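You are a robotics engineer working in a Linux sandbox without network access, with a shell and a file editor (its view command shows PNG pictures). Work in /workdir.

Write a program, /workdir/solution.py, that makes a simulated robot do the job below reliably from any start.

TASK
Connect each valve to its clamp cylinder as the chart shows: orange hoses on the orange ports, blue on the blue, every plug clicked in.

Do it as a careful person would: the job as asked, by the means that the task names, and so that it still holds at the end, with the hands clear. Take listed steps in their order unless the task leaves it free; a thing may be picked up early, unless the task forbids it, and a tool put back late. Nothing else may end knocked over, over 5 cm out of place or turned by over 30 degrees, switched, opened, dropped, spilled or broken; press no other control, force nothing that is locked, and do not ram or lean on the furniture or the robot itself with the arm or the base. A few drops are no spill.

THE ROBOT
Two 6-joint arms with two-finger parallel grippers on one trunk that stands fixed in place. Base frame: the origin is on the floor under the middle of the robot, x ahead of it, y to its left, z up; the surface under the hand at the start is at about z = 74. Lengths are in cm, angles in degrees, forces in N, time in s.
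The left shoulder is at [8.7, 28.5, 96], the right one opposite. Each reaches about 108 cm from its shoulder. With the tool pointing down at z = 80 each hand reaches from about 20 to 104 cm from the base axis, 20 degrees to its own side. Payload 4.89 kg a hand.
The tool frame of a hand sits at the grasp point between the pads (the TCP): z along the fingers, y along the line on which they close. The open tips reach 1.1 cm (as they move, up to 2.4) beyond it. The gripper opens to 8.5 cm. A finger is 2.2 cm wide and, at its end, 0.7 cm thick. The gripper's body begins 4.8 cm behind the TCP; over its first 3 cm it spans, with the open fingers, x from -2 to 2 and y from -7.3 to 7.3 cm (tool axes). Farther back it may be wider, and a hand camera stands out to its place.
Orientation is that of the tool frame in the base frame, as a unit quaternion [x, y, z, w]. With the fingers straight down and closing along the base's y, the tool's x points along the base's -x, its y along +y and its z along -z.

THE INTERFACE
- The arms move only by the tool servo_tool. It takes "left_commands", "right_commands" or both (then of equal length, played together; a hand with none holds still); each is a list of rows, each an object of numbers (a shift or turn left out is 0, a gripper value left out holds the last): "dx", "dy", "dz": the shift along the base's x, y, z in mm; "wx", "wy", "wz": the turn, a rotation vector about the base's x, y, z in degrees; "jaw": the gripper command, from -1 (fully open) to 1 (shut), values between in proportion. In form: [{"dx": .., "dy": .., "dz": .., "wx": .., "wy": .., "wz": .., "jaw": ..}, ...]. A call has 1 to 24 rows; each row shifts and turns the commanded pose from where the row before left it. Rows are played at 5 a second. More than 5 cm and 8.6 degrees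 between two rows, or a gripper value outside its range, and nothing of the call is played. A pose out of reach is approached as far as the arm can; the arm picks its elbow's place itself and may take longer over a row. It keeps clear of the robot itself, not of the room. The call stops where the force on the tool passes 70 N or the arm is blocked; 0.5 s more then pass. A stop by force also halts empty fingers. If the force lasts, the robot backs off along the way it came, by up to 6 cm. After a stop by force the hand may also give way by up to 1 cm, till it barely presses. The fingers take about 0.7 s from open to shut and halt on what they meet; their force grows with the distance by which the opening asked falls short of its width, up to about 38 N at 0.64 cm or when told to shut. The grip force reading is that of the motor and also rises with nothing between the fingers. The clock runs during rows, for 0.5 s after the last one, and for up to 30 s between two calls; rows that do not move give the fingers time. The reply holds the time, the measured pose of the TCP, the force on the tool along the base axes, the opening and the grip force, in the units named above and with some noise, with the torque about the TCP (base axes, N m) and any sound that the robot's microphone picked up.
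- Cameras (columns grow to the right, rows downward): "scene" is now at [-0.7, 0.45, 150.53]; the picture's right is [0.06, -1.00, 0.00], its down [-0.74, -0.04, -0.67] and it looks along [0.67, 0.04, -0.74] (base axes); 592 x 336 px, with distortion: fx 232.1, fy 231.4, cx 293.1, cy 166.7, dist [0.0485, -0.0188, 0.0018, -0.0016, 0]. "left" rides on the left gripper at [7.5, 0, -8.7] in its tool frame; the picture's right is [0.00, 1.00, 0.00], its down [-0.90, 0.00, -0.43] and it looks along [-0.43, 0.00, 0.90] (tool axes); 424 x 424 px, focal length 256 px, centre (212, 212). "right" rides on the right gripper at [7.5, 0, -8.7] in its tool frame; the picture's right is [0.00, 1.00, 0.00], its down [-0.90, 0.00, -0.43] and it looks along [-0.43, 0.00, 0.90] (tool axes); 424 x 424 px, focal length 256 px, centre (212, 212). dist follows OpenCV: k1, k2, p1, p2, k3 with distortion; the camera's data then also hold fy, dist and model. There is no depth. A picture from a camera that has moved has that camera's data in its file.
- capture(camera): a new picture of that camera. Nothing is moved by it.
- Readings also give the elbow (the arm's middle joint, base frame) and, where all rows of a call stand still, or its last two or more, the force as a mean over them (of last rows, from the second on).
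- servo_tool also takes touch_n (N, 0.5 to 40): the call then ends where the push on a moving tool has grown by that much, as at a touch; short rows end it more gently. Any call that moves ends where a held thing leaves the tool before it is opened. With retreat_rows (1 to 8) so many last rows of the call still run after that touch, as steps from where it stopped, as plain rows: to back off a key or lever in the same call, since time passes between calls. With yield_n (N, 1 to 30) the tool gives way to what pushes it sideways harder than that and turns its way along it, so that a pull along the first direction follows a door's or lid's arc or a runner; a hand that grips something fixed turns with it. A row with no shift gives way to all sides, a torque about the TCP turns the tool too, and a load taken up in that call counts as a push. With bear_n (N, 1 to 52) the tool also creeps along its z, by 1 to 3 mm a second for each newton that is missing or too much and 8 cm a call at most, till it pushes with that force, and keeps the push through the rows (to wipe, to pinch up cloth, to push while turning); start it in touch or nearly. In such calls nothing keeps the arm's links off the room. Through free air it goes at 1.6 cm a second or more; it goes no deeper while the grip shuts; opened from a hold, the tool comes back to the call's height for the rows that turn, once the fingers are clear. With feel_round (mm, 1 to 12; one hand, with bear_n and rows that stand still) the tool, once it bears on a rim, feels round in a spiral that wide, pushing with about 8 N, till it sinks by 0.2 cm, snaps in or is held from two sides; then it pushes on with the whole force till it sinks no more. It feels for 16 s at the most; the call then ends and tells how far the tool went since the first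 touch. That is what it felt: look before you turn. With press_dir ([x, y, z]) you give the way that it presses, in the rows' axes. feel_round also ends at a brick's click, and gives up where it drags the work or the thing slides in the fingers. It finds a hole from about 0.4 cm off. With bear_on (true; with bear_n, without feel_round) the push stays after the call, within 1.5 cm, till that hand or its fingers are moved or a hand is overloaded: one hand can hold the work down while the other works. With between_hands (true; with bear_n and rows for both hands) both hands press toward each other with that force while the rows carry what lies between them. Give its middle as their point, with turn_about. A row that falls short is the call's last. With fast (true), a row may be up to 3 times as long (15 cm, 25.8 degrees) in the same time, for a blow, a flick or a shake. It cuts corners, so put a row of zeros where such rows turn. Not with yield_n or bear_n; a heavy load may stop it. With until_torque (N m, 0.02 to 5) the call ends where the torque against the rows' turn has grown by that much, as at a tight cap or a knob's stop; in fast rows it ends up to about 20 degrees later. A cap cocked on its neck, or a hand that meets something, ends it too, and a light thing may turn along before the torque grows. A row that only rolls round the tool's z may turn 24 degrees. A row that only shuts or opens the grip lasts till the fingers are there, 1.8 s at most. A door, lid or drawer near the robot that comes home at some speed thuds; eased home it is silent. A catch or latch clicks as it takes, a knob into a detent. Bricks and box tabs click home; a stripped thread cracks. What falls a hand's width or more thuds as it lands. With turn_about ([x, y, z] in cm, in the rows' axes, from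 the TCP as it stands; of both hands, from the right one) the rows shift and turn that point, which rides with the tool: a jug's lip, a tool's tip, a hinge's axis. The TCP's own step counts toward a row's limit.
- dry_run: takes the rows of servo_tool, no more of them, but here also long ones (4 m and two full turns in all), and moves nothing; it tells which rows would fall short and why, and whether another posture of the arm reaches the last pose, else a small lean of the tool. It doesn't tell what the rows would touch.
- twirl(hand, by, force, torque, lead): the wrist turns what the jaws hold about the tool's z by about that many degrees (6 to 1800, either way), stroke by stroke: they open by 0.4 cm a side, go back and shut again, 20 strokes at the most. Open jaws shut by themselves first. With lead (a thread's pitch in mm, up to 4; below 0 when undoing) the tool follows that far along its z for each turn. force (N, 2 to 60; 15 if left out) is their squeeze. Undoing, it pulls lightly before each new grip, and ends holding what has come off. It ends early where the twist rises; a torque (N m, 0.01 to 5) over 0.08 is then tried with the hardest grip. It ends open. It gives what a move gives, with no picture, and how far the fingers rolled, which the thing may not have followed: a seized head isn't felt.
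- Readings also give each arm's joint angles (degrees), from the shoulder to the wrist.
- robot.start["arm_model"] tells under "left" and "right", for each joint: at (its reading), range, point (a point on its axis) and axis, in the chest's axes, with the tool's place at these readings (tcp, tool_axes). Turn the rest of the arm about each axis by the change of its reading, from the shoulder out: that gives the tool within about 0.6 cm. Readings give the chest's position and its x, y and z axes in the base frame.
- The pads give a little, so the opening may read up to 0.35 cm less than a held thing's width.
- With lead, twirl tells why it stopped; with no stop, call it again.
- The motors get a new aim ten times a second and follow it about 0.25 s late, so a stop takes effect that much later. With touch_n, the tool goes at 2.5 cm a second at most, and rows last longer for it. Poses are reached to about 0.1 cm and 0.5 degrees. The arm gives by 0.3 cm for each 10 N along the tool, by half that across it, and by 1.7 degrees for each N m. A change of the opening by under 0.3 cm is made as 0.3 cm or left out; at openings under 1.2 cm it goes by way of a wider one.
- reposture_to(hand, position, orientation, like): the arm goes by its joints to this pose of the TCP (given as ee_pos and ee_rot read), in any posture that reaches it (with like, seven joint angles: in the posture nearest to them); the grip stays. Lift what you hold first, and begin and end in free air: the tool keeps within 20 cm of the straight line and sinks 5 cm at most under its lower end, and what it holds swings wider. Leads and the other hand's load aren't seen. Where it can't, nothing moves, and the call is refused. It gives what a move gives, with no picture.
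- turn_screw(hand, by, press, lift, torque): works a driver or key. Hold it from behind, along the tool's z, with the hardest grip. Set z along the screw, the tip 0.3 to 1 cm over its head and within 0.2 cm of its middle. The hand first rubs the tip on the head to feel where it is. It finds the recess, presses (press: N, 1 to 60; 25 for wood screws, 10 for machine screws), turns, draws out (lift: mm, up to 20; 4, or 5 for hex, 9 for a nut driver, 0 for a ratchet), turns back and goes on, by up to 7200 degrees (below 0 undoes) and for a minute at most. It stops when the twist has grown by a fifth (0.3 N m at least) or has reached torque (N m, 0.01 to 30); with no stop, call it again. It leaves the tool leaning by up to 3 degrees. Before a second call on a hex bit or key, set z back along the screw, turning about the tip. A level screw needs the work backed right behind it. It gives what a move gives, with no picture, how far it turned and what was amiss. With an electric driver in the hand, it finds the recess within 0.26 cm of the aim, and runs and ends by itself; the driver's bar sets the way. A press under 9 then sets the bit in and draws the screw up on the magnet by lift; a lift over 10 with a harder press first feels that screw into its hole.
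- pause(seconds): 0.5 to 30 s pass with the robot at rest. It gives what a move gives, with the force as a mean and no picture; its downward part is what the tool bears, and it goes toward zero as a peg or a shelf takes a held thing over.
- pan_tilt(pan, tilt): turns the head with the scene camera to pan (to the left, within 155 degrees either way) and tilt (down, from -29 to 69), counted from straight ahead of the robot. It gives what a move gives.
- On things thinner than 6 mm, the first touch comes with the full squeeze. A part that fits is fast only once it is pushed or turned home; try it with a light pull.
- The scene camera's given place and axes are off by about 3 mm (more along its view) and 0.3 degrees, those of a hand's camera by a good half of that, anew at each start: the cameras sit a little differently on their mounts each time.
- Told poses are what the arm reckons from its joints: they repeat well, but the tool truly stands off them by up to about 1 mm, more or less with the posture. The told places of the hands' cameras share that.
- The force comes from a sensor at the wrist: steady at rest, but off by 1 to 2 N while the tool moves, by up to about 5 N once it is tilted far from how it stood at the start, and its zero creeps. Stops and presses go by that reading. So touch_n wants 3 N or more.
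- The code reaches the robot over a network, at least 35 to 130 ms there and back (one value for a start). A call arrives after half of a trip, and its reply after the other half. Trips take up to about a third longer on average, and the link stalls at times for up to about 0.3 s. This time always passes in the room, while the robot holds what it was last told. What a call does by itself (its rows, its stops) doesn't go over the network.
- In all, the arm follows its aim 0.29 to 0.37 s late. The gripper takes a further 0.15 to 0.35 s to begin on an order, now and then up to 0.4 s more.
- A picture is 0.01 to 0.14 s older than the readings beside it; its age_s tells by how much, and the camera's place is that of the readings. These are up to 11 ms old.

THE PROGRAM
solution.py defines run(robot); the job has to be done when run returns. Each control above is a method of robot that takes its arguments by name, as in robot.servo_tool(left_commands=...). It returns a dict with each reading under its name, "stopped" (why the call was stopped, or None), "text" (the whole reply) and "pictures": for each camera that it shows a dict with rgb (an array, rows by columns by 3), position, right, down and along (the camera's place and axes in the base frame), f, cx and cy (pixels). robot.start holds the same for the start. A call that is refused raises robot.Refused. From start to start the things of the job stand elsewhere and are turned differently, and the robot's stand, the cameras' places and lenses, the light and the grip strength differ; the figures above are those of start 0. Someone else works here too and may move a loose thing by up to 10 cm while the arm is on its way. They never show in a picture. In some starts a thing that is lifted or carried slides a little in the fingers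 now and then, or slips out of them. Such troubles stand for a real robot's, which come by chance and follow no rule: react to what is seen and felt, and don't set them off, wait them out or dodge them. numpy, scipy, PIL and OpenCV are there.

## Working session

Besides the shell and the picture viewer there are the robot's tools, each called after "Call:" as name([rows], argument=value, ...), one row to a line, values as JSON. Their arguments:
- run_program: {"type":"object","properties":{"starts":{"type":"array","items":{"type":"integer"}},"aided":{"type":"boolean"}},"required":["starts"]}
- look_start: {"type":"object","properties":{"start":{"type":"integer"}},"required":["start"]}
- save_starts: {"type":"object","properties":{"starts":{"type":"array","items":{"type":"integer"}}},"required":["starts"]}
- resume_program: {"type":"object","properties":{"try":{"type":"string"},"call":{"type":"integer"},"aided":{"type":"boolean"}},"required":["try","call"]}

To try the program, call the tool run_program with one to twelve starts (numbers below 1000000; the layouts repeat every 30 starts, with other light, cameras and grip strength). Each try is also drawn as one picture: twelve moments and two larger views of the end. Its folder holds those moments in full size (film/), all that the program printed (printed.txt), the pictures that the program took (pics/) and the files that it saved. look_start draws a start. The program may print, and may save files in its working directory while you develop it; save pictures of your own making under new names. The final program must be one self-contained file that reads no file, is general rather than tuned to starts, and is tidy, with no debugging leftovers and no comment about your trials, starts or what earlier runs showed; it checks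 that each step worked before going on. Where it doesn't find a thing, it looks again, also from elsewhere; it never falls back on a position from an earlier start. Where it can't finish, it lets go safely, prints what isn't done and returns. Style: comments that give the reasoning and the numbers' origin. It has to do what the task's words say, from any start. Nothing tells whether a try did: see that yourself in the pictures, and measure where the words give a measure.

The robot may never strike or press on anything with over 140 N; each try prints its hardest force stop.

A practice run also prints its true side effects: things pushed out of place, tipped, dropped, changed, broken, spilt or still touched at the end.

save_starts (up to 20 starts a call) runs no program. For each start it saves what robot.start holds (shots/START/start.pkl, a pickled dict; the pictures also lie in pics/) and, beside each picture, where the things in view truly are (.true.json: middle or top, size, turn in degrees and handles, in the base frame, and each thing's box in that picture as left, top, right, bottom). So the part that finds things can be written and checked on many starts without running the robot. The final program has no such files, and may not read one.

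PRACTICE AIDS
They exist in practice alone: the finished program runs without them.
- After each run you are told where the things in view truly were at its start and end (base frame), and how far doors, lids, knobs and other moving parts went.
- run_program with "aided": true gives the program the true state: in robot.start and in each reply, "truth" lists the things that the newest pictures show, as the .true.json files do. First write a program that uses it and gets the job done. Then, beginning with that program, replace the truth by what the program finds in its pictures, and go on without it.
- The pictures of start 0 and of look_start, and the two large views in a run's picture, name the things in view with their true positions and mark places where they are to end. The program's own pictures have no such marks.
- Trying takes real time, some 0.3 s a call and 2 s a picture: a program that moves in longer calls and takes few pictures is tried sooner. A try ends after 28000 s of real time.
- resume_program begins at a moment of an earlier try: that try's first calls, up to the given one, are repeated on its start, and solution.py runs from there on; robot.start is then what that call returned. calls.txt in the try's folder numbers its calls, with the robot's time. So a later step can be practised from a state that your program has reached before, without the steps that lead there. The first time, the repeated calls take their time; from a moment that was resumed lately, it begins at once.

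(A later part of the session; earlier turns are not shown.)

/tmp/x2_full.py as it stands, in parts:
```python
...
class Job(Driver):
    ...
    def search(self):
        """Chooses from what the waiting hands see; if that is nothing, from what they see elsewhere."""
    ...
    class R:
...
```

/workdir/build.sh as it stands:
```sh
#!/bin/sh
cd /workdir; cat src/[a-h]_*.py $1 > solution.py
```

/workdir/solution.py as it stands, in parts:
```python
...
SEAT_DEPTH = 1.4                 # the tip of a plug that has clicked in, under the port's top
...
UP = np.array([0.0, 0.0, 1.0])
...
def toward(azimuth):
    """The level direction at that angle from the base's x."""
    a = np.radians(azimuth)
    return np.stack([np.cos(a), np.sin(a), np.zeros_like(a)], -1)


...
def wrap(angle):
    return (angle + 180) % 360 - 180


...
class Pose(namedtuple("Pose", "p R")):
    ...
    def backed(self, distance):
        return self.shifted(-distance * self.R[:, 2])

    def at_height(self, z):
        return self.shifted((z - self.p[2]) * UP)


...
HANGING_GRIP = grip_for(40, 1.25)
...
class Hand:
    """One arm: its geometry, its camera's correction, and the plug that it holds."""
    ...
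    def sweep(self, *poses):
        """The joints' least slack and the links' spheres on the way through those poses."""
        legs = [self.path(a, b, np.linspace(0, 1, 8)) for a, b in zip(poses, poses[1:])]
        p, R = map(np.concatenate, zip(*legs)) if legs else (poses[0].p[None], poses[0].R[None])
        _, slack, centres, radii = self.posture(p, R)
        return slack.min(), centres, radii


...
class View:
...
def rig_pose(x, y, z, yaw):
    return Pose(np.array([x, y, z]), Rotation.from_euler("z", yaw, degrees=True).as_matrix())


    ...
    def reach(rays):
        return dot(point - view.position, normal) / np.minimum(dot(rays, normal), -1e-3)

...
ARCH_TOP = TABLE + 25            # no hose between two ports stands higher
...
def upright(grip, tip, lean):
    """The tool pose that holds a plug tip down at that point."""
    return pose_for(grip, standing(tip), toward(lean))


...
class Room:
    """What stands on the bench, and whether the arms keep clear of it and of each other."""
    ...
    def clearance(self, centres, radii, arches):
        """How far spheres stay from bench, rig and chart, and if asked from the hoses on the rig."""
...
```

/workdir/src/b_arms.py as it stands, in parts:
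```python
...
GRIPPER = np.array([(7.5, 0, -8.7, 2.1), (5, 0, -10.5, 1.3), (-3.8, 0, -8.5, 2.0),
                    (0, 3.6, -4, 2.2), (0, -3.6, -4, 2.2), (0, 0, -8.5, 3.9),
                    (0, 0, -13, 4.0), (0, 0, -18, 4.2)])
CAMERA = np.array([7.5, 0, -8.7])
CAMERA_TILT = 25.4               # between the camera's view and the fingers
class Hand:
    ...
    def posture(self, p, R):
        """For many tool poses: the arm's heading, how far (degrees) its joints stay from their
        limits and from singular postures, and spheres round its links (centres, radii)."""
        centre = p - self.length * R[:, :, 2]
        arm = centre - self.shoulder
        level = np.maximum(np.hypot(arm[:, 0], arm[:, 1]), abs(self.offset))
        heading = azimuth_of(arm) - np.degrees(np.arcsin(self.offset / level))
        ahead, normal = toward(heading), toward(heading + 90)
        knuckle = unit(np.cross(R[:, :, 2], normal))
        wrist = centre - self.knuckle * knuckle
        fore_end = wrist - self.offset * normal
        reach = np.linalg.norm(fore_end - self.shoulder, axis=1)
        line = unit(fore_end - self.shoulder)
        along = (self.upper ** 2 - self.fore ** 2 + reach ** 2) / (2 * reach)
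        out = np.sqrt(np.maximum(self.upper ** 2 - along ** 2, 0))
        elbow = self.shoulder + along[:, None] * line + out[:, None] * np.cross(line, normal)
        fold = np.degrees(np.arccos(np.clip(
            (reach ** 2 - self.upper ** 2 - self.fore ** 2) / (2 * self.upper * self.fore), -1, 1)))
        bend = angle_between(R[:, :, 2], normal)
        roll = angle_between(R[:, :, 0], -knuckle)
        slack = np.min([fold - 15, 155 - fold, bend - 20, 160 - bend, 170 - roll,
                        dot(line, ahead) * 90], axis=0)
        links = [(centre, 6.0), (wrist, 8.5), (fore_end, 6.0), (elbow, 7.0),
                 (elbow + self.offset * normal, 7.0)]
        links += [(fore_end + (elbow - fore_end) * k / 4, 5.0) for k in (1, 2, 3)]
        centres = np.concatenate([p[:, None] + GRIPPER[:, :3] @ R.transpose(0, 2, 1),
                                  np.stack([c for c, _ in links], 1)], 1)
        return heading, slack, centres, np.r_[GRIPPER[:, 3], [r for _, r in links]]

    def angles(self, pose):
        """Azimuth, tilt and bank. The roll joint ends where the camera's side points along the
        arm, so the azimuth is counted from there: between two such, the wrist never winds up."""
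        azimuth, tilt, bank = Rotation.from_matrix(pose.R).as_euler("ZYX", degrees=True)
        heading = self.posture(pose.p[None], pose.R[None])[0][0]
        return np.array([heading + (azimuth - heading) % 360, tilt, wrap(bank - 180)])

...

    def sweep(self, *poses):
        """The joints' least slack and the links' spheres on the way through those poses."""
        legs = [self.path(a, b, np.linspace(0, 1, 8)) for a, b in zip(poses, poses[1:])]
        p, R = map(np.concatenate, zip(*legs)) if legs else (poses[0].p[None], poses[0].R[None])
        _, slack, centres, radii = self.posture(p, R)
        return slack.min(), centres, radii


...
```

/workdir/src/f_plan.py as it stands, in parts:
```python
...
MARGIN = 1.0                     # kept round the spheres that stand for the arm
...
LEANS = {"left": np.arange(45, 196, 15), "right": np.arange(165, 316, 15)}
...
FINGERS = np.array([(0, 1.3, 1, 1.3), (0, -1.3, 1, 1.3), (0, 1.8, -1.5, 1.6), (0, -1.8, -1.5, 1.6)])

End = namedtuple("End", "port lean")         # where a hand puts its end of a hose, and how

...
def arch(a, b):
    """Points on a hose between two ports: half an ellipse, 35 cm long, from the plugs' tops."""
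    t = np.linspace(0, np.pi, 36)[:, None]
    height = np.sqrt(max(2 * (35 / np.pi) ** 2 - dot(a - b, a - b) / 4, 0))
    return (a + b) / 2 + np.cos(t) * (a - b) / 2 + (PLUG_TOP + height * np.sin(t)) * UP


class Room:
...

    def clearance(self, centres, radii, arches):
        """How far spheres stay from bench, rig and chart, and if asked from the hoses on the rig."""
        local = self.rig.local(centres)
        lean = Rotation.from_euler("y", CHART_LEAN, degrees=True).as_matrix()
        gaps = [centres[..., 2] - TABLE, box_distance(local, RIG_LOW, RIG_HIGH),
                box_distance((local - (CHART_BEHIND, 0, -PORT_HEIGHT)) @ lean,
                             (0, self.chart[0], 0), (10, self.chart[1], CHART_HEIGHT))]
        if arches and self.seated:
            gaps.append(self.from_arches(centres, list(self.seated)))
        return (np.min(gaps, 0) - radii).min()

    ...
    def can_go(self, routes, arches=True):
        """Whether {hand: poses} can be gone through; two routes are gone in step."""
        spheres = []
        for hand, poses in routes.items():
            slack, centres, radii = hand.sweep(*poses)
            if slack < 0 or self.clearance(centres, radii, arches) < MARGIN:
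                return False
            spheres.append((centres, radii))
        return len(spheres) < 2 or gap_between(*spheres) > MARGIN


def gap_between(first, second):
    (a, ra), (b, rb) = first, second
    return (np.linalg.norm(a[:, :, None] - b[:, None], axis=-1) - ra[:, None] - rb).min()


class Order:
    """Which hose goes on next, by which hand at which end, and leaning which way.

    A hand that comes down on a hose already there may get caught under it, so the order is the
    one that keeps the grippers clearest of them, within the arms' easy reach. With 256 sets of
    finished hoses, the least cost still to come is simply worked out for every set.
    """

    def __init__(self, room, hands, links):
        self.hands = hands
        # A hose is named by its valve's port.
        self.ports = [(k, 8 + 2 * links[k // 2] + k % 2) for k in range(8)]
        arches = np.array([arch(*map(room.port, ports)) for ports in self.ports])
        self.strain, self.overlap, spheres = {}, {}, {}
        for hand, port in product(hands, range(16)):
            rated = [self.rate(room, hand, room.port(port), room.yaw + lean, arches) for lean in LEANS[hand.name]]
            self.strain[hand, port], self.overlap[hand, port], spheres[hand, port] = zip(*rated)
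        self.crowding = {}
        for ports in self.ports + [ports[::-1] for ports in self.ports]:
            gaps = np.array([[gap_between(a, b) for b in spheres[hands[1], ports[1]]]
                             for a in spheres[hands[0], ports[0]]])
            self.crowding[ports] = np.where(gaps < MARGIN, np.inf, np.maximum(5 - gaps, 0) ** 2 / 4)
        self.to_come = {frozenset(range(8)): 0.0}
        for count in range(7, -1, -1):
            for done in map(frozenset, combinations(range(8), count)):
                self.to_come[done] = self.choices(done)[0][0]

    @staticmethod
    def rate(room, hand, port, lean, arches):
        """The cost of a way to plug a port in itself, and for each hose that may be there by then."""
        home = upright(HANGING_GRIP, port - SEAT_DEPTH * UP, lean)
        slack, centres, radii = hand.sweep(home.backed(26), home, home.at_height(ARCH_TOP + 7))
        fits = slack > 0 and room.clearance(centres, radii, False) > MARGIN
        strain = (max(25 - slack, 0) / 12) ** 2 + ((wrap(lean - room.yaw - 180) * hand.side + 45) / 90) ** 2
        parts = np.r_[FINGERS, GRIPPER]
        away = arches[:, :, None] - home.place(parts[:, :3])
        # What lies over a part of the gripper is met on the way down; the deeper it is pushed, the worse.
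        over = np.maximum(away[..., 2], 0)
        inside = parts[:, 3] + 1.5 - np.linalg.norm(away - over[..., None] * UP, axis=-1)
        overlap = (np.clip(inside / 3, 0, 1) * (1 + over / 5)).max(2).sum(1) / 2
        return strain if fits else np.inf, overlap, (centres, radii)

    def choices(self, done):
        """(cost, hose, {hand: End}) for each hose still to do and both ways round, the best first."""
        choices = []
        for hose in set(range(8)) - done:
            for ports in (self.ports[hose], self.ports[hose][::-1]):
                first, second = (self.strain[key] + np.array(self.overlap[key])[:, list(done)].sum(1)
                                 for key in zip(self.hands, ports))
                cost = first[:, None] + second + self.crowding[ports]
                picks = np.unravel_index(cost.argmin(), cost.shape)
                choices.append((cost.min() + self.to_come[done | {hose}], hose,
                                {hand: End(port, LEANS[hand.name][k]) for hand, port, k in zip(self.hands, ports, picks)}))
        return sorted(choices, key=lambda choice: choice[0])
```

```bash
cd /workdir && cat > t18.py <<'E'
from off import *
import pickle
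from solution import *
st=pickle.load(open('shots/7/start.pkl','rb')); H=[Hand(n,st) for n in('left','right')]
print(H[0].upper,H[0].fore,H[0].knuckle,H[0].length,H[0].offset)
for rig in ((90,0),(90,10),(75,-10)):
  room=Room(rig_pose(*rig,79,0)); room.chart=(-21,21); print(rig)
  for h,ports in ((H[1],(0,1,2,3,4,6)),(H[0],(0,1,2,3,4,5))):
    for port in ports:
        o=[]
        for lean in ((225,240,255,270,285,300) if h.side<0 else (135,120,105,90,75,60)):
            home=upright(HANGING_GRIP,room.port(port)-1.4*UP,lean)
            r=[h.sweep(p) for p in (home,home.backed(20),home.at_height(ARCH_TOP+7))]
            o.append('%d:%3d/%3d/%3d c%2d'%(lean,*[x[0] for x in r],min(room.clearance(x[1],x[2],False) for x in r)))
        print(' ',h.name[0],port,' | '.join(o))
E
python3 t18.py
```

```text
42.50496984980241 39.20502750011591 9.995222690584075 24.202003008159846 -13.400190908186554
(90, 0)
  r 0 225: 31/ 52/ 17 c 2 | 240: 26/ 41/  9 c 2 | 255: 17/ 34/-15 c 2 | 270: -9/ 14/-15 c 2 | 285:-15/-15/-15 c 2 | 300:-15/-15/-15 c 2
  r 1 225: 37/ 51/ 25 c 2 | 240: 33/ 40/ 18 c 2 | 255: 24/ 33/  2 c 2 | 270:  7/ 19/-15 c 2 | 285:-15/-15/-15 c 2 | 300:-15/-15/-15 c 2
  r 2 225: 43/ 49/ 32 c 2 | 240: 38/ 39/ 25 c 2 | 255: 30/ 32/ 12 c 2 | 270: 16/ 22/-15 c 2 | 285:-15/-15/-15 c 2 | 300:-15/-15/-15 c 2
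  r 3 225: 47/ 47/ 37 c 2 | 240: 41/ 37/ 31 c 2 | 255: 34/ 31/ 19 c 2 | 270: 22/ 25/-15 c 2 | 285:-15/-15/-15 c 2 | 300:-15/-15/-15 c 2
  r 4 225: 49/ 45/ 41 c 2 | 240: 40/ 36/ 35 c 2 | 255: 33/ 31/ 24 c 2 | 270: 26/ 26/  0 c 2 | 285:  1/-15/-15 c 2 | 300:-15/-15/-15 c 2
  r 6 225: 46/ 42/ 46 c 3 | 240: 37/ 34/ 37 c 3 | 255: 32/ 30/ 30 c 3 | 270: 30/ 28/ 10 c 3 | 285: 12/-15/-15 c 3 | 300:-15/-15/-15 c 3
  l 0 135: 44/ 40/ 44 c 3 | 120: 36/ 33/ 36 c 3 | 105: 31/ 30/ 31 c 3 | 90: 30/ 27/ 13 c 3 | 75: 15/-15/-15 c 3 | 60:-15/-15/-15 c 3
  l 1 135: 46/ 42/ 46 c 3 | 120: 37/ 34/ 37 c 3 | 105: 32/ 30/ 30 c 3 | 90: 30/ 28/ 10 c 3 | 75: 12/-15/-15 c 3 | 60:-15/-15/-15 c 3
  l 2 135: 47/ 44/ 45 c 2 | 120: 38/ 35/ 38 c 2 | 105: 32/ 30/ 27 c 3 | 90: 30/ 27/  6 c 3 | 75:  8/-15/-15 c 3 | 60:-15/-15/-15 c 2
  l 3 135: 49/ 45/ 41 c 2 | 120: 40/ 36/ 35 c 2 | 105: 33/ 31/ 24 c 2 | 90: 26/ 26/  0 c 2 | 75:  1/-15/-15 c 2 | 60:-15/-15/-15 c 2
  l 4 135: 47/ 47/ 37 c 2 | 120: 41/ 37/ 31 c 2 | 105: 34/ 31/ 19 c 2 | 90: 22/ 25/-15 c 2 | 75:-15/-15/-15 c 2 | 60:-15/-15/-15 c 2
  l 5 135: 43/ 49/ 32 c 2 | 120: 38/ 39/ 25 c 2 | 105: 30/ 32/ 12 c 2 | 90: 16/ 22/-15 c 2 | 75:-15/-15/-15 c 2 | 60:-15/-15/-15 c 2
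(90, 10)
  r 0 225:  1/ 49/-15 c 2 | 240:-15/ 42/-15 c 2 | 255:-15/ 27/-15 c 2 | 270:-15/-15/-15 c 2 | 285:-15/-15/-15 c 2 | 300:-15/-15/-15 c 2
  r 1 225: 16/ 54/-15 c 2 | 240: 10/ 44/-15 c 2 | 255:-12/ 33/-15 c 2 | 270:-15/  0/-15 c 2 | 285:-15/-15/-15 c 2 | 300:-15/-15/-15 c 2
  r 2 225: 25/ 53/ 10 c 2 | 240: 21/ 42/  0 c 2 | 255: 10/ 34/-15 c 2 | 270:-15/  9/-15 c 2 | 285:-15/-15/-15 c 2 | 300:-15/-15/-15 c 2
  r 3 225: 33/ 52/ 20 c 2 | 240: 28/ 41/ 12 c 2 | 255: 19/ 33/-15 c 2 | 270: -2/ 15/-15 c 2 | 285:-15/-15/-15 c 2 | 300:-15/-15/-15 c 2
  r 4 225: 39/ 50/ 27 c 2 | 240: 35/ 40/ 21 c 2 | 255: 26/ 33/  6 c 2 | 270: 10/ 20/-15 c 2 | 285:-15/-15/-15 c 2 | 300:-15/-15/-15 c 2
  r 6 225: 49/ 46/ 38 c 3 | 240: 40/ 37/ 32 c 3 | 255: 34/ 31/ 20 c 3 | 270: 23/ 25/-15 c 3 | 285: -6/-15/-15 c 3 | 300:-15/-15/-15 c 3
  l 0 135: 40/ 36/ 40 c 3 | 120: 33/ 31/ 33 c 3 | 105: 30/ 30/ 30 c 3 | 90: 30/ 23/ 15 c 3 | 75: 18/-15/-15 c 3 | 60:-15/-15/-15 c 3
  l 1 135: 41/ 37/ 41 c 3 | 120: 34/ 31/ 34 c 3 | 105: 30/ 30/ 30 c 3 | 90: 30/ 25/ 15 c 3 | 75: 18/-15/-15 c 3 | 60:-15/-15/-15 c 3
  l 2 135: 43/ 39/ 43 c 2 | 120: 35/ 32/ 35 c 2 | 105: 31/ 30/ 31 c 3 | 90: 30/ 27/ 14 c 3 | 75: 17/-15/-15 c 3 | 60:-15/-15/-15 c 2
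  l 3 135: 44/ 41/ 44 c 2 | 120: 36/ 33/ 36 c 2 | 105: 31/ 30/ 31 c 2 | 90: 30/ 28/ 12 c 2 | 75: 15/-15/-15 c 2 | 60:-15/-15/-15 c 2
  l 4 135: 46/ 42/ 46 c 2 | 120: 38/ 34/ 38 c 2 | 105: 32/ 30/ 29 c 2 | 90: 30/ 28/  9 c 2 | 75: 11/-15/-15 c 2 | 60:-15/-15/-15 c 2
  l 5 135: 48/ 44/ 44 c 2 | 120: 39/ 35/ 38 c 2 | 105: 33/ 30/ 26 c 2 | 90: 29/ 27/  4 c 2 | 75:  6/-15/-15 c 2 | 60:-15/-15/-15 c 2
(75, -10)
  r 0 225: 53/ 43/ 53 c 2 | 240: 43/ 38/ 43 c 2 | 255: 35/ 32/ 35 c 2 | 270: 31/ 30/ 31 c 2 | 285: 30/ 31/ 30 c 2 | 300: 32/ 14/ 16 c 2
  r 1 225: 51/ 40/ 51 c 2 | 240: 41/ 37/ 41 c 2 | 255: 34/ 31/ 34 c 2 | 270: 30/ 30/ 30 c 2 | 285: 30/ 31/ 30 c 2 | 300: 32/ 17/ 20 c 2
  r 2 225: 49/ 38/ 49 c 2 | 240: 39/ 35/ 39 c 2 | 255: 33/ 30/ 33 c 2 | 270: 30/ 30/ 30 c 2 | 285: 30/ 32/ 30 c 2 | 300: 33/ 19/ 24 c 2
  r 3 225: 47/ 36/ 47 c 2 | 240: 38/ 34/ 38 c 2 | 255: 32/ 30/ 32 c 2 | 270: 30/ 30/ 30 c 2 | 285: 30/ 33/ 30 c 2 | 300: 34/ 20/ 27 c 2
  r 4 225: 45/ 35/ 45 c 2 | 240: 37/ 32/ 37 c 2 | 255: 31/ 30/ 31 c 2 | 270: 30/ 30/ 30 c 2 | 285: 31/ 34/ 31 c 2 | 300: 35/ 20/ 29 c 2
  r 6 225: 41/ 34/ 41 c 3 | 240: 34/ 31/ 34 c 3 | 255: 30/ 30/ 30 c 3 | 270: 30/ 32/ 30 c 3 | 285: 32/ 35/ 32 c 3 | 300: 37/ 19/ 31 c 3
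  l 0 135: 50/ 39/ 50 c 3 | 120: 40/ 36/ 40 c 3 | 105: 33/ 31/ 33 c 3 | 90: 30/ 30/ 30 c 3 | 75: 30/ 32/ 30 c 3 | 60: 33/ 18/ 23 c 3
  l 1 135: 52/ 41/ 52 c 3 | 120: 42/ 37/ 42 c 3 | 105: 34/ 31/ 34 c 3 | 90: 30/ 30/ 30 c 3 | 75: 30/ 31/ 30 c 3 | 60: 32/ 16/ 19 c 3
  l 2 135: 54/ 44/ 54 c 2 | 120: 43/ 39/ 43 c 2 | 105: 35/ 32/ 35 c 3 | 90: 31/ 30/ 31 c 3 | 75: 30/ 30/ 30 c 3 | 60: 31/ 12/ 13 c 2
  l 3 135: 55/ 48/ 55 c 2 | 120: 45/ 41/ 45 c 2 | 105: 37/ 33/ 37 c 2 | 90: 31/ 30/ 31 c 2 | 75: 30/ 30/ 30 c 2 | 60: 31/  7/  5 c 2
  l 4 135: 57/ 51/ 57 c 2 | 120: 46/ 42/ 46 c 2 | 105: 38/ 34/ 38 c 2 | 90: 32/ 30/ 32 c 2 | 75: 30/ 30/ 25 c 2 | 60: 27/  0/-15 c 2
  l 5 135: 59/ 55/ 52 c 2 | 120: 48/ 44/ 48 c 2 | 105: 39/ 35/ 39 c 2 | 90: 33/ 30/ 33 c 2 | 75: 30/ 30/ 18 c 2 | 60: 20/-15/-15 c 2
```

```bash
cd /workdir && cp -r src /tmp/src_018 && python3 - <<'E'
p='src/f_plan.py'; s=open(p).read()
a=s.index("class Order:")
s=s[:a]+'''class Order:
    """Which hose goes on next, by which hand at which end, and coming from where.

    A gripper that comes down on a hose already there may bend it for good or trap it over the port,
    so the order is the one that keeps the grippers clearest of them, within the arms' easy reach.
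    With 256 sets of finished hoses, the least cost still to come is simply worked out for every set.
    """

    def __init__(self, room, hands, links):
        self.hands = hands
        # A hose is named by its valve's port.
        self.ports = [(k, 8 + 2 * links[k // 2] + k % 2) for k in range(8)]
        arches = np.array([arch(*map(room.port, ports)) for ports in self.ports])
        self.ends, self.strain, self.overlap, spheres, entries = {}, {}, {}, {}, {}
        for key in product(hands, range(16)):
            hand, port = key
            self.ends[key] = [End(port, lean, run) for lean, run in product(LEANS[hand.name], RUNS)]
            self.strain[key], self.overlap[key], spheres[key] = map(np.array, zip(*(
                self.rate(room, hand, end, arches) for end in self.ends[key])))
            entries[key] = np.array([room.way_in(end)[0] for end in self.ends[key]])
        self.crowding = {}
        for ports in self.ports + [ports[::-1] for ports in self.ports]:
            first, second = zip(hands, ports)
            gaps = np.array([gap_between(a, spheres[second]) for a in spheres[first]])
            span = np.linalg.norm(entries[first][:, None] - entries[second], axis=-1)
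            self.crowding[ports] = np.where((gaps < MARGIN) | (span > SPAN), np.inf, np.maximum(5 - gaps, 0) ** 2 / 4)
        self.to_come = {frozenset(range(8)): 0.0}
        for count in range(7, -1, -1):
            for done in map(frozenset, combinations(range(8), count)):
                self.to_come[done] = self.choices(done)[0][0]

    @staticmethod
    def rate(room, hand, end, arches):
        """The cost of a way onto a port in itself, and for each hose that may be there by then."""
        poses = [upright(HANGING_GRIP, tip, room.yaw + end.lean) for tip in room.way_in(end)]
        slack, centres = hand.sweep(*poses, poses[-1].backed(24), samples=3)
        fits = slack > 0 and room.clearance(centres, False) > MARGIN
        strain = (max(25 - slack, 0) / 12) ** 2 + ((wrap(end.lean - 180) * hand.side + 45) / 90) ** 2 + end.run / 20
        places = np.concatenate([np.linspace(a.p, b.p, 6) for a, b in zip(poses, poses[1:])])
        to_go = np.cumsum(np.linalg.norm(np.diff(places[::-1], axis=0, prepend=places[-1:]), axis=1))[::-1]
        parts = np.r_[FINGERS, GRIPPER]
        gaps = np.linalg.norm(arches[:, :, None, None] - places[:, None] - parts[:, :3] @ poses[0].R.T, axis=-1) - parts[:, 3]
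        # An arch's top may stand 2.5 cm off its plane. The earlier it is met, the farther it is
        # pushed; and it gives way less readily near its plugs.
        height = (arches[..., 2] - arches[:, :1, 2])[..., None] / 12
        met = np.clip((1 + 1.5 * height - gaps.min(-1)) / 4, 0, 1) ** 2
        overlap = (met * (1 + to_go / 8) * (1 + 4 * np.exp(-3 * height))).max(2).sum(1) / 2
        return strain if fits else np.inf, overlap, centres

    def choices(self, done, tried=None):
        """(cost, hose, {hand: End}) for each hose still to do and both ways round, the best first.
        Ways like those that were `tried` in vain cost more."""
        choices = []
        for hose in set(range(8)) - done:
            for ports in (self.ports[hose], self.ports[hose][::-1]):
                keys = list(zip(self.hands, ports))
                first, second = (self.strain[key] + self.overlap[key][:, list(done)].sum(1) for key in keys)
                for hand, failed in tried or ():
                    for key, costs in zip(keys, (first, second)):
                        if key == (hand, failed.port):
                            costs += [3 * max(1 - abs(end.lean - failed.lean) / 40, 0) * (1 + (end.run == failed.run))
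                                      for end in self.ends[key]]
                cost = first[:, None] + second + self.crowding[ports]
                picks = np.unravel_index(cost.argmin(), cost.shape)
                choices.append((cost.min() + self.to_come[done | {hose}], hose,
                                {key[0]: self.ends[key][k] for key, k in zip(keys, picks)}))
        return sorted(choices, key=lambda choice: choice[0])


'''
s=s.replace('''End = namedtuple("End", "port lean")         # where a hand puts its end of a hose, and how''','''RUNS = (0, 4, 8)                 # how far from the port it may come down, to pass under an arch
SPAN = 26                        # the widest that the plugs are drawn apart; the hose is 35 long

End = namedtuple("End", "port lean run")     # where a hand puts its end of a hose, and how''')
s=s.replace('''    def clearance(self, centres, radii, arches):''','''    def way_in(self, end):
        """A plug's tip on its way: over the arches, where it turns in, over the port, and home."""
        port = self.port(end.port)
        entry = port + end.run * toward(self.yaw + end.lean) + (2.5 + 0.5 * end.run) * UP
        return [np.r_[entry[:2], ARCH_TOP], entry, port + 2.5 * UP, port - SEAT_DEPTH * UP]

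    def clearance(self, centres, arches):''').replace("(np.min(gaps, 0) - radii).min()","(np.min(gaps, 0) - RADII).min()")
s=s.replace('''            slack, centres, radii = hand.sweep(*poses)
            if slack < 0 or self.clearance(centres, radii, arches) < MARGIN:
                return False
            spheres.append((centres, radii))''','''            slack, centres = hand.sweep(*poses)
            if slack < 0 or self.clearance(centres, arches) < MARGIN:
                return False
            spheres.append(centres)''')
s=s.replace('''def gap_between(first, second):
    (a, ra), (b, rb) = first, second
    return (np.linalg.norm(a[:, :, None] - b[:, None], axis=-1) - ra[:, None] - rb).min()''','''def gap_between(first, second):
    """The least gap between two arms' spheres, moment by moment."""
    distances = np.linalg.norm(first[..., :, None, :] - second[..., None, :, :], axis=-1)
    return (distances - RADII[:, None] - RADII).min((-3, -2, -1))''')
open(p,'w').write(s)
p='src/b_arms.py'; s=open(p).read()
s=s.replace('''CAMERA = np.array([7.5, 0, -8.7])''','''# Their radii, and those of the spheres that stand for the wrist's three joints, the elbow and the forearm.
RADII = np.r_[GRIPPER[:, 3], 6, 8.5, 6, 7, 7, 5, 5, 5]
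CAMERA = np.array([7.5, 0, -8.7])''')
a=s.index("        links = [(centre, 6.0)"); b=s.index("    def angles")
s=s[:a]+'''        links = [centre, wrist, fore_end, elbow, elbow + self.offset * normal]
        links += [fore_end + (elbow - fore_end) * k / 4 for k in (1, 2, 3)]
        return heading, slack, np.concatenate([p[:, None] + GRIPPER[:, :3] @ R.transpose(0, 2, 1), np.stack(links, 1)], 1)

'''+s[b:]
s=s.replace("and spheres round its links (centres, radii).","and the centres of the spheres round its links.")
s=s.replace("def sweep(self, *poses):","def sweep(self, *poses, samples=8):").replace("np.linspace(0, 1, 8))","np.linspace(0, 1, samples))")
s=s.replace('''        _, slack, centres, radii = self.posture(p, R)
        return slack.min(), centres, radii''','''        _, slack, centres = self.posture(p, R)
        return slack.min(), centres''')
open(p,'w').write(s)
E
./build.sh; cat > t16.py <<'E'
from off import *
import pickle,sys,time
import solution
from solution import *
st=pickle.load(open('shots/7/start.pkl','rb')); H=[Hand(n,st) for n in('left','right')]
for runs in ((0,),(0,4,8)):
  solution.RUNS=runs
  for rig in ((75,5),(75,-10),(85,5),(90,0),(90,10),(90,-10)):
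    room=Room(rig_pose(*rig,79,0)); room.chart=(-21,21); t=time.time(); o=Order(room,H,(2,0,3,1))
    def show(done,ends):
        return ' '.join('%s%d@%d+%d'%(h.name[0],*e)+(lambda c:'(%.0f)'%c if c>.5 else '')(o.overlap[h,e.port][o.ends[h,e.port].index(e),list(done)].sum()) for h,e in ends.items())
    done=frozenset(); out=[]
    for k in range(8):
        c,hose,ends=o.choices(done)[0]; out.append(show(done,ends)); done|={hose}
    print(rig,round(o.to_come[frozenset()],1),'%.0fs'%(time.time()-t),' | '.join(out))
E
python3 t16.py
```

```text
(75, 5) 11.1 4s l8@120+0 r2@225+0 | l9@105+0 r3@225+0 | l0@120+0 r12@225+0 | l14@165+0 r4@285+0 | l15@135+0 r5@285+0(2) | l10@195+0(1) r6@270+0 | l1@90+0(5) r13@195+0 | l11@180+0 r7@240+0
(75, -10) 11.2 3s l8@135+0 r2@225+0 | l9@120+0 r3@225+0 | l0@120+0 r12@240+0 | l14@165+0 r4@285+0 | l15@135+0 r5@285+0(2) | l10@195+0(1) r6@270+0 | l1@90+0(5) r13@165+0 | l11@165+0 r7@240+0
(85, 5) 14.2 3s l8@135+0 r2@225+0 | l9@135+0 r3@225+0 | l4@195+0 r14@255+0 | l0@120+0 r12@195+0 | l15@135+0 r5@270+0(6) | l10@195+0(1) r6@270+0 | l1@90+0(5) r13@210+0 | l11@165+0 r7@240+0
(90, 0) 16.1 3s l5@135+0 r15@225+0 | l4@135+0 r14@270+0(1) | l8@135+0 r2@195+0 | l9@135+0 r3@180+0(6) | l10@195+0(1) r6@270+0 | l0@120+0 r12@165+0 | l1@90+0(5) r13@210+0 | l11@165+0 r7@240+0
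(90, 10) 16.7 3s l8@135+0 r2@210+0 | l9@135+0 r3@225+0 | l5@165+0 r15@225+0 | l4@180+0(6) r14@270+0(1) | l10@195+0(1) r6@255+0(1) | l0@120+0 r12@165+0 | l1@90+0(5) r13@210+0 | l11@165+0 r7@240+0
(90, -10) 18.3 3s l15@120+0 r5@255+0 | l4@135+0 r14@270+0(1) | l8@135+0 r2@195+0 | l9@135+0 r3@180+0(6) | l10@195+0(1) r6@270+0 | l0@120+0 r12@165+0 | l1@105+0(9) r13@210+0 | l11@165+0 r7@240+0
(75, 5) 3.3 10s l8@120+0 r2@225+0 | l9@105+0 r3@225+0 | l1@105+4 r13@240+0 | l0@120+0 r12@255+0 | l14@165+0 r4@285+0 | l15@150+0 r5@270+4 | l10@180+4(1) r6@270+0 | l11@180+0 r7@240+0
(75, -10) 3.1 9s l8@135+0 r2@225+0 | l9@120+0 r3@225+0 | l1@105+4 r13@255+0 | l0@120+0 r12@255+0 | l14@165+0 r4@285+0 | l15@150+0 r5@270+4 | l10@180+4(1) r6@270+0 | l11@165+0 r7@240+0
(85, 5) 4.1 9s l8@135+0 r2@225+0 | l9@135+0 r3@225+0 | l1@105+4 r13@225+0 | l0@120+0 r12@255+0 | l14@150+0 r4@270+0 | l15@150+0 r5@270+4 | l10@180+4(1) r6@270+0 | l11@165+0 r7@240+0
(90, 0) 5.4 11s l8@135+0 r2@225+0 | l9@135+0 r3@225+0 | l4@195+0 r14@255+0 | l0@120+0 r12@195+0 | l15@135+0 r5@270+8 | l10@180+4 r6@255+4 | l1@90+4(2) r13@210+0 | l11@165+0 r7@240+0
(90, 10) 5.5 12s l8@135+0 r2@225+4 | l9@135+0 r3@225+0 | l4@195+0 r14@255+0 | l0@120+0 r12@195+0 | l15@135+0 r5@255+8 | l10@180+4 r6@255+4 | l1@90+4(2) r13@210+0 | l11@165+0 r7@240+0
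(90, -10) 4.9 10s l8@135+0 r2@225+0 | l9@135+0 r3@225+0 | l1@105+4 r13@225+0 | l0@120+0 r12@255+0 | l14@150+0 r4@270+0 | l15@150+0 r5@270+4 | l10@180+4(1) r6@255+4 | l11@165+0 r7@240+0
```

```bash
cd /workdir && grep -h -o "Grasp([^,]*,slant[-0-9]*" runs/018_*/log.txt | sort | uniq -c | awk '{printf "%s %s; ",$1,$2}'; echo; grep -n "Grasp([1-9]" runs/018_*/log.txt | cut -c1-150; awk '$2>=612 && $2<=635' runs/018_start27/calls.txt | tr '\n' ';'; python3 - <<'E'
from off import *
import re
# hang error of every hand-over: measured sleeve place against the predicted one
for f in sorted(glob.glob('runs/018_*/log.txt')):
    L=open(f).read().split('\n'); o=[]
    for i,l in enumerate(L):
        m=re.search(r'-> \(\((\d+),(\d+),(\d+),.*Plug\[(.*?)\]',l)
        if m:
            for k in L[i+1:i+6]:
                t=re.search(r"touch_n': 5.*tcp \[(.*?)\]",k)
                if t:
                    lean=np.radians(int(m[3])); b=np.radians(int(m[2]))
                    c=np.array(list(map(float,t[1].split())))-1.08*np.array([np.cos(lean),np.sin(lean),0])-[0,0,1.2]
                    d=c-np.array(list(map(float,m[4].split()))); o.append('%.0f,%.0f,%.0f'%(d@[np.cos(b),np.sin(b),0],d@[-np.sin(b),np.cos(b),0],d[2]))
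    print(f[5:16],' '.join(o))
E
```

```text
49 Grasp(0.0,slant36; 2 Grasp(0.1,slant42; 1 Grasp(1.3,slant42; 1 Grasp(2.2,slant42; 1 Grasp(2.4,slant36; 1 Grasp(3.7,slant36; 1 Grasp(6.4,slant36; 
runs/018_start12/log.txt:248: 747.4   -> (Loose(Plug[56.57 12.28 74.78][-0.59 -0.81  0.  ],0,side-1,w1,x1),left,Grasp(3.7,slant36,[-0.57  0.    1.89],
runs/018_start12/log.txt:280: 832.0   -> (Loose(Plug[71.05 12.91 74.77][ 0.17 -0.99  0.  ],1,side1,w1,x0),left,Grasp(2.2,slant42,[-0.5   0.    1.97],2
runs/018_start16/log.txt:387:1232.9   -> (Loose(Plug[ 75.24 -29.12  74.79][0.07 1.   0.  ],1,side1,w1,x0),right,Grasp(2.4,slant36,[-0.57  0.    1.89],
runs/018_start27/log.txt:180: 602.0   -> (Loose(Plug[ 82.11 -16.63  74.77][0.73 0.68 0.  ],1,side1,w1,x0),right,Grasp(1.3,slant42,[-0.5   0.    1.97],
runs/018_start3/log.txt:145: 497.7   -> (Loose(Plug[58.02 16.6  74.78][ 0.26 -0.97 -0.  ],0,side-1,w1,x0),left,Grasp(6.4,slant36,[-0.57  0.    1.89],2
309 612.9 s servo_tool;310 613.0 s capture;311 614.6 s servo_tool;312 618.6 s servo_tool;313 622.6 s servo_tool;314 626.8 s servo_tool;315 629.4 s servo_tool;316 634.5 s servo_tool;317 634.6 s capture;018_start0/ 0,-0,-0 0,-0,-0 0,-1,0 0,-0,0 0,0,0 0,-1,-0 0,0,-0 -0,4,-1 -0,4,-1 -1,4,-1 -1,4,-1 -0,4,-1 -0,2,0
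018_start12 0,-0,-0 0,-1,-0 -0,-2,-0 0,-2,-1 0,-2,0 0,-2,-0 0,0,-0 0,-0,0 0,-0,0 0,1,0 0,-0,0 0,-1,-0 0,-1,-0 0,-0,-0 0,-1,0 0,-0,-0
018_start16 0,-0,0 0,2,0 -1,-5,-1 0,-3,-1 1,-3,-1 -1,-4,-1 -0,-2,-0 0,-2,-0 -0,2,0 0,2,0 0,2,-0 0,3,-0 0,2,-0 1,-0,-1 -0,-2,-0 -0,-3,0 0,-2,-1 0,-1,-1 -0,-3,0 0,-2,-1 0,-2,-1
018_start27 0,-1,0 0,-0,0 0,-2,-0 0,0,0 0,-2,-0 0,1,-0
018_start29 0,-2,-0 0,-2,-0 -0,1,0 0,0,0 0,-1,-0 0,-2,0 0,-0,0 0,-0,0 0,-2,-0
018_start3/ 0,-1,-0 0,-2,-1 0,1,1 -0,-1,-0 0,-2,0 0,1,1 -0,1,1 -0,-2,-0 0,-2,-0
018_start7/ 0,1,0 0,1,0 -0,-2,-0 -0,-2,-0 -0,3,-0 0,-0,0 0,-1,0 0,1,0 -0,-1,0 -0,-0,0 0,-1,-0 0,-0,-0 0,-1,-1 0,-0,-0
018_start9/ 
```

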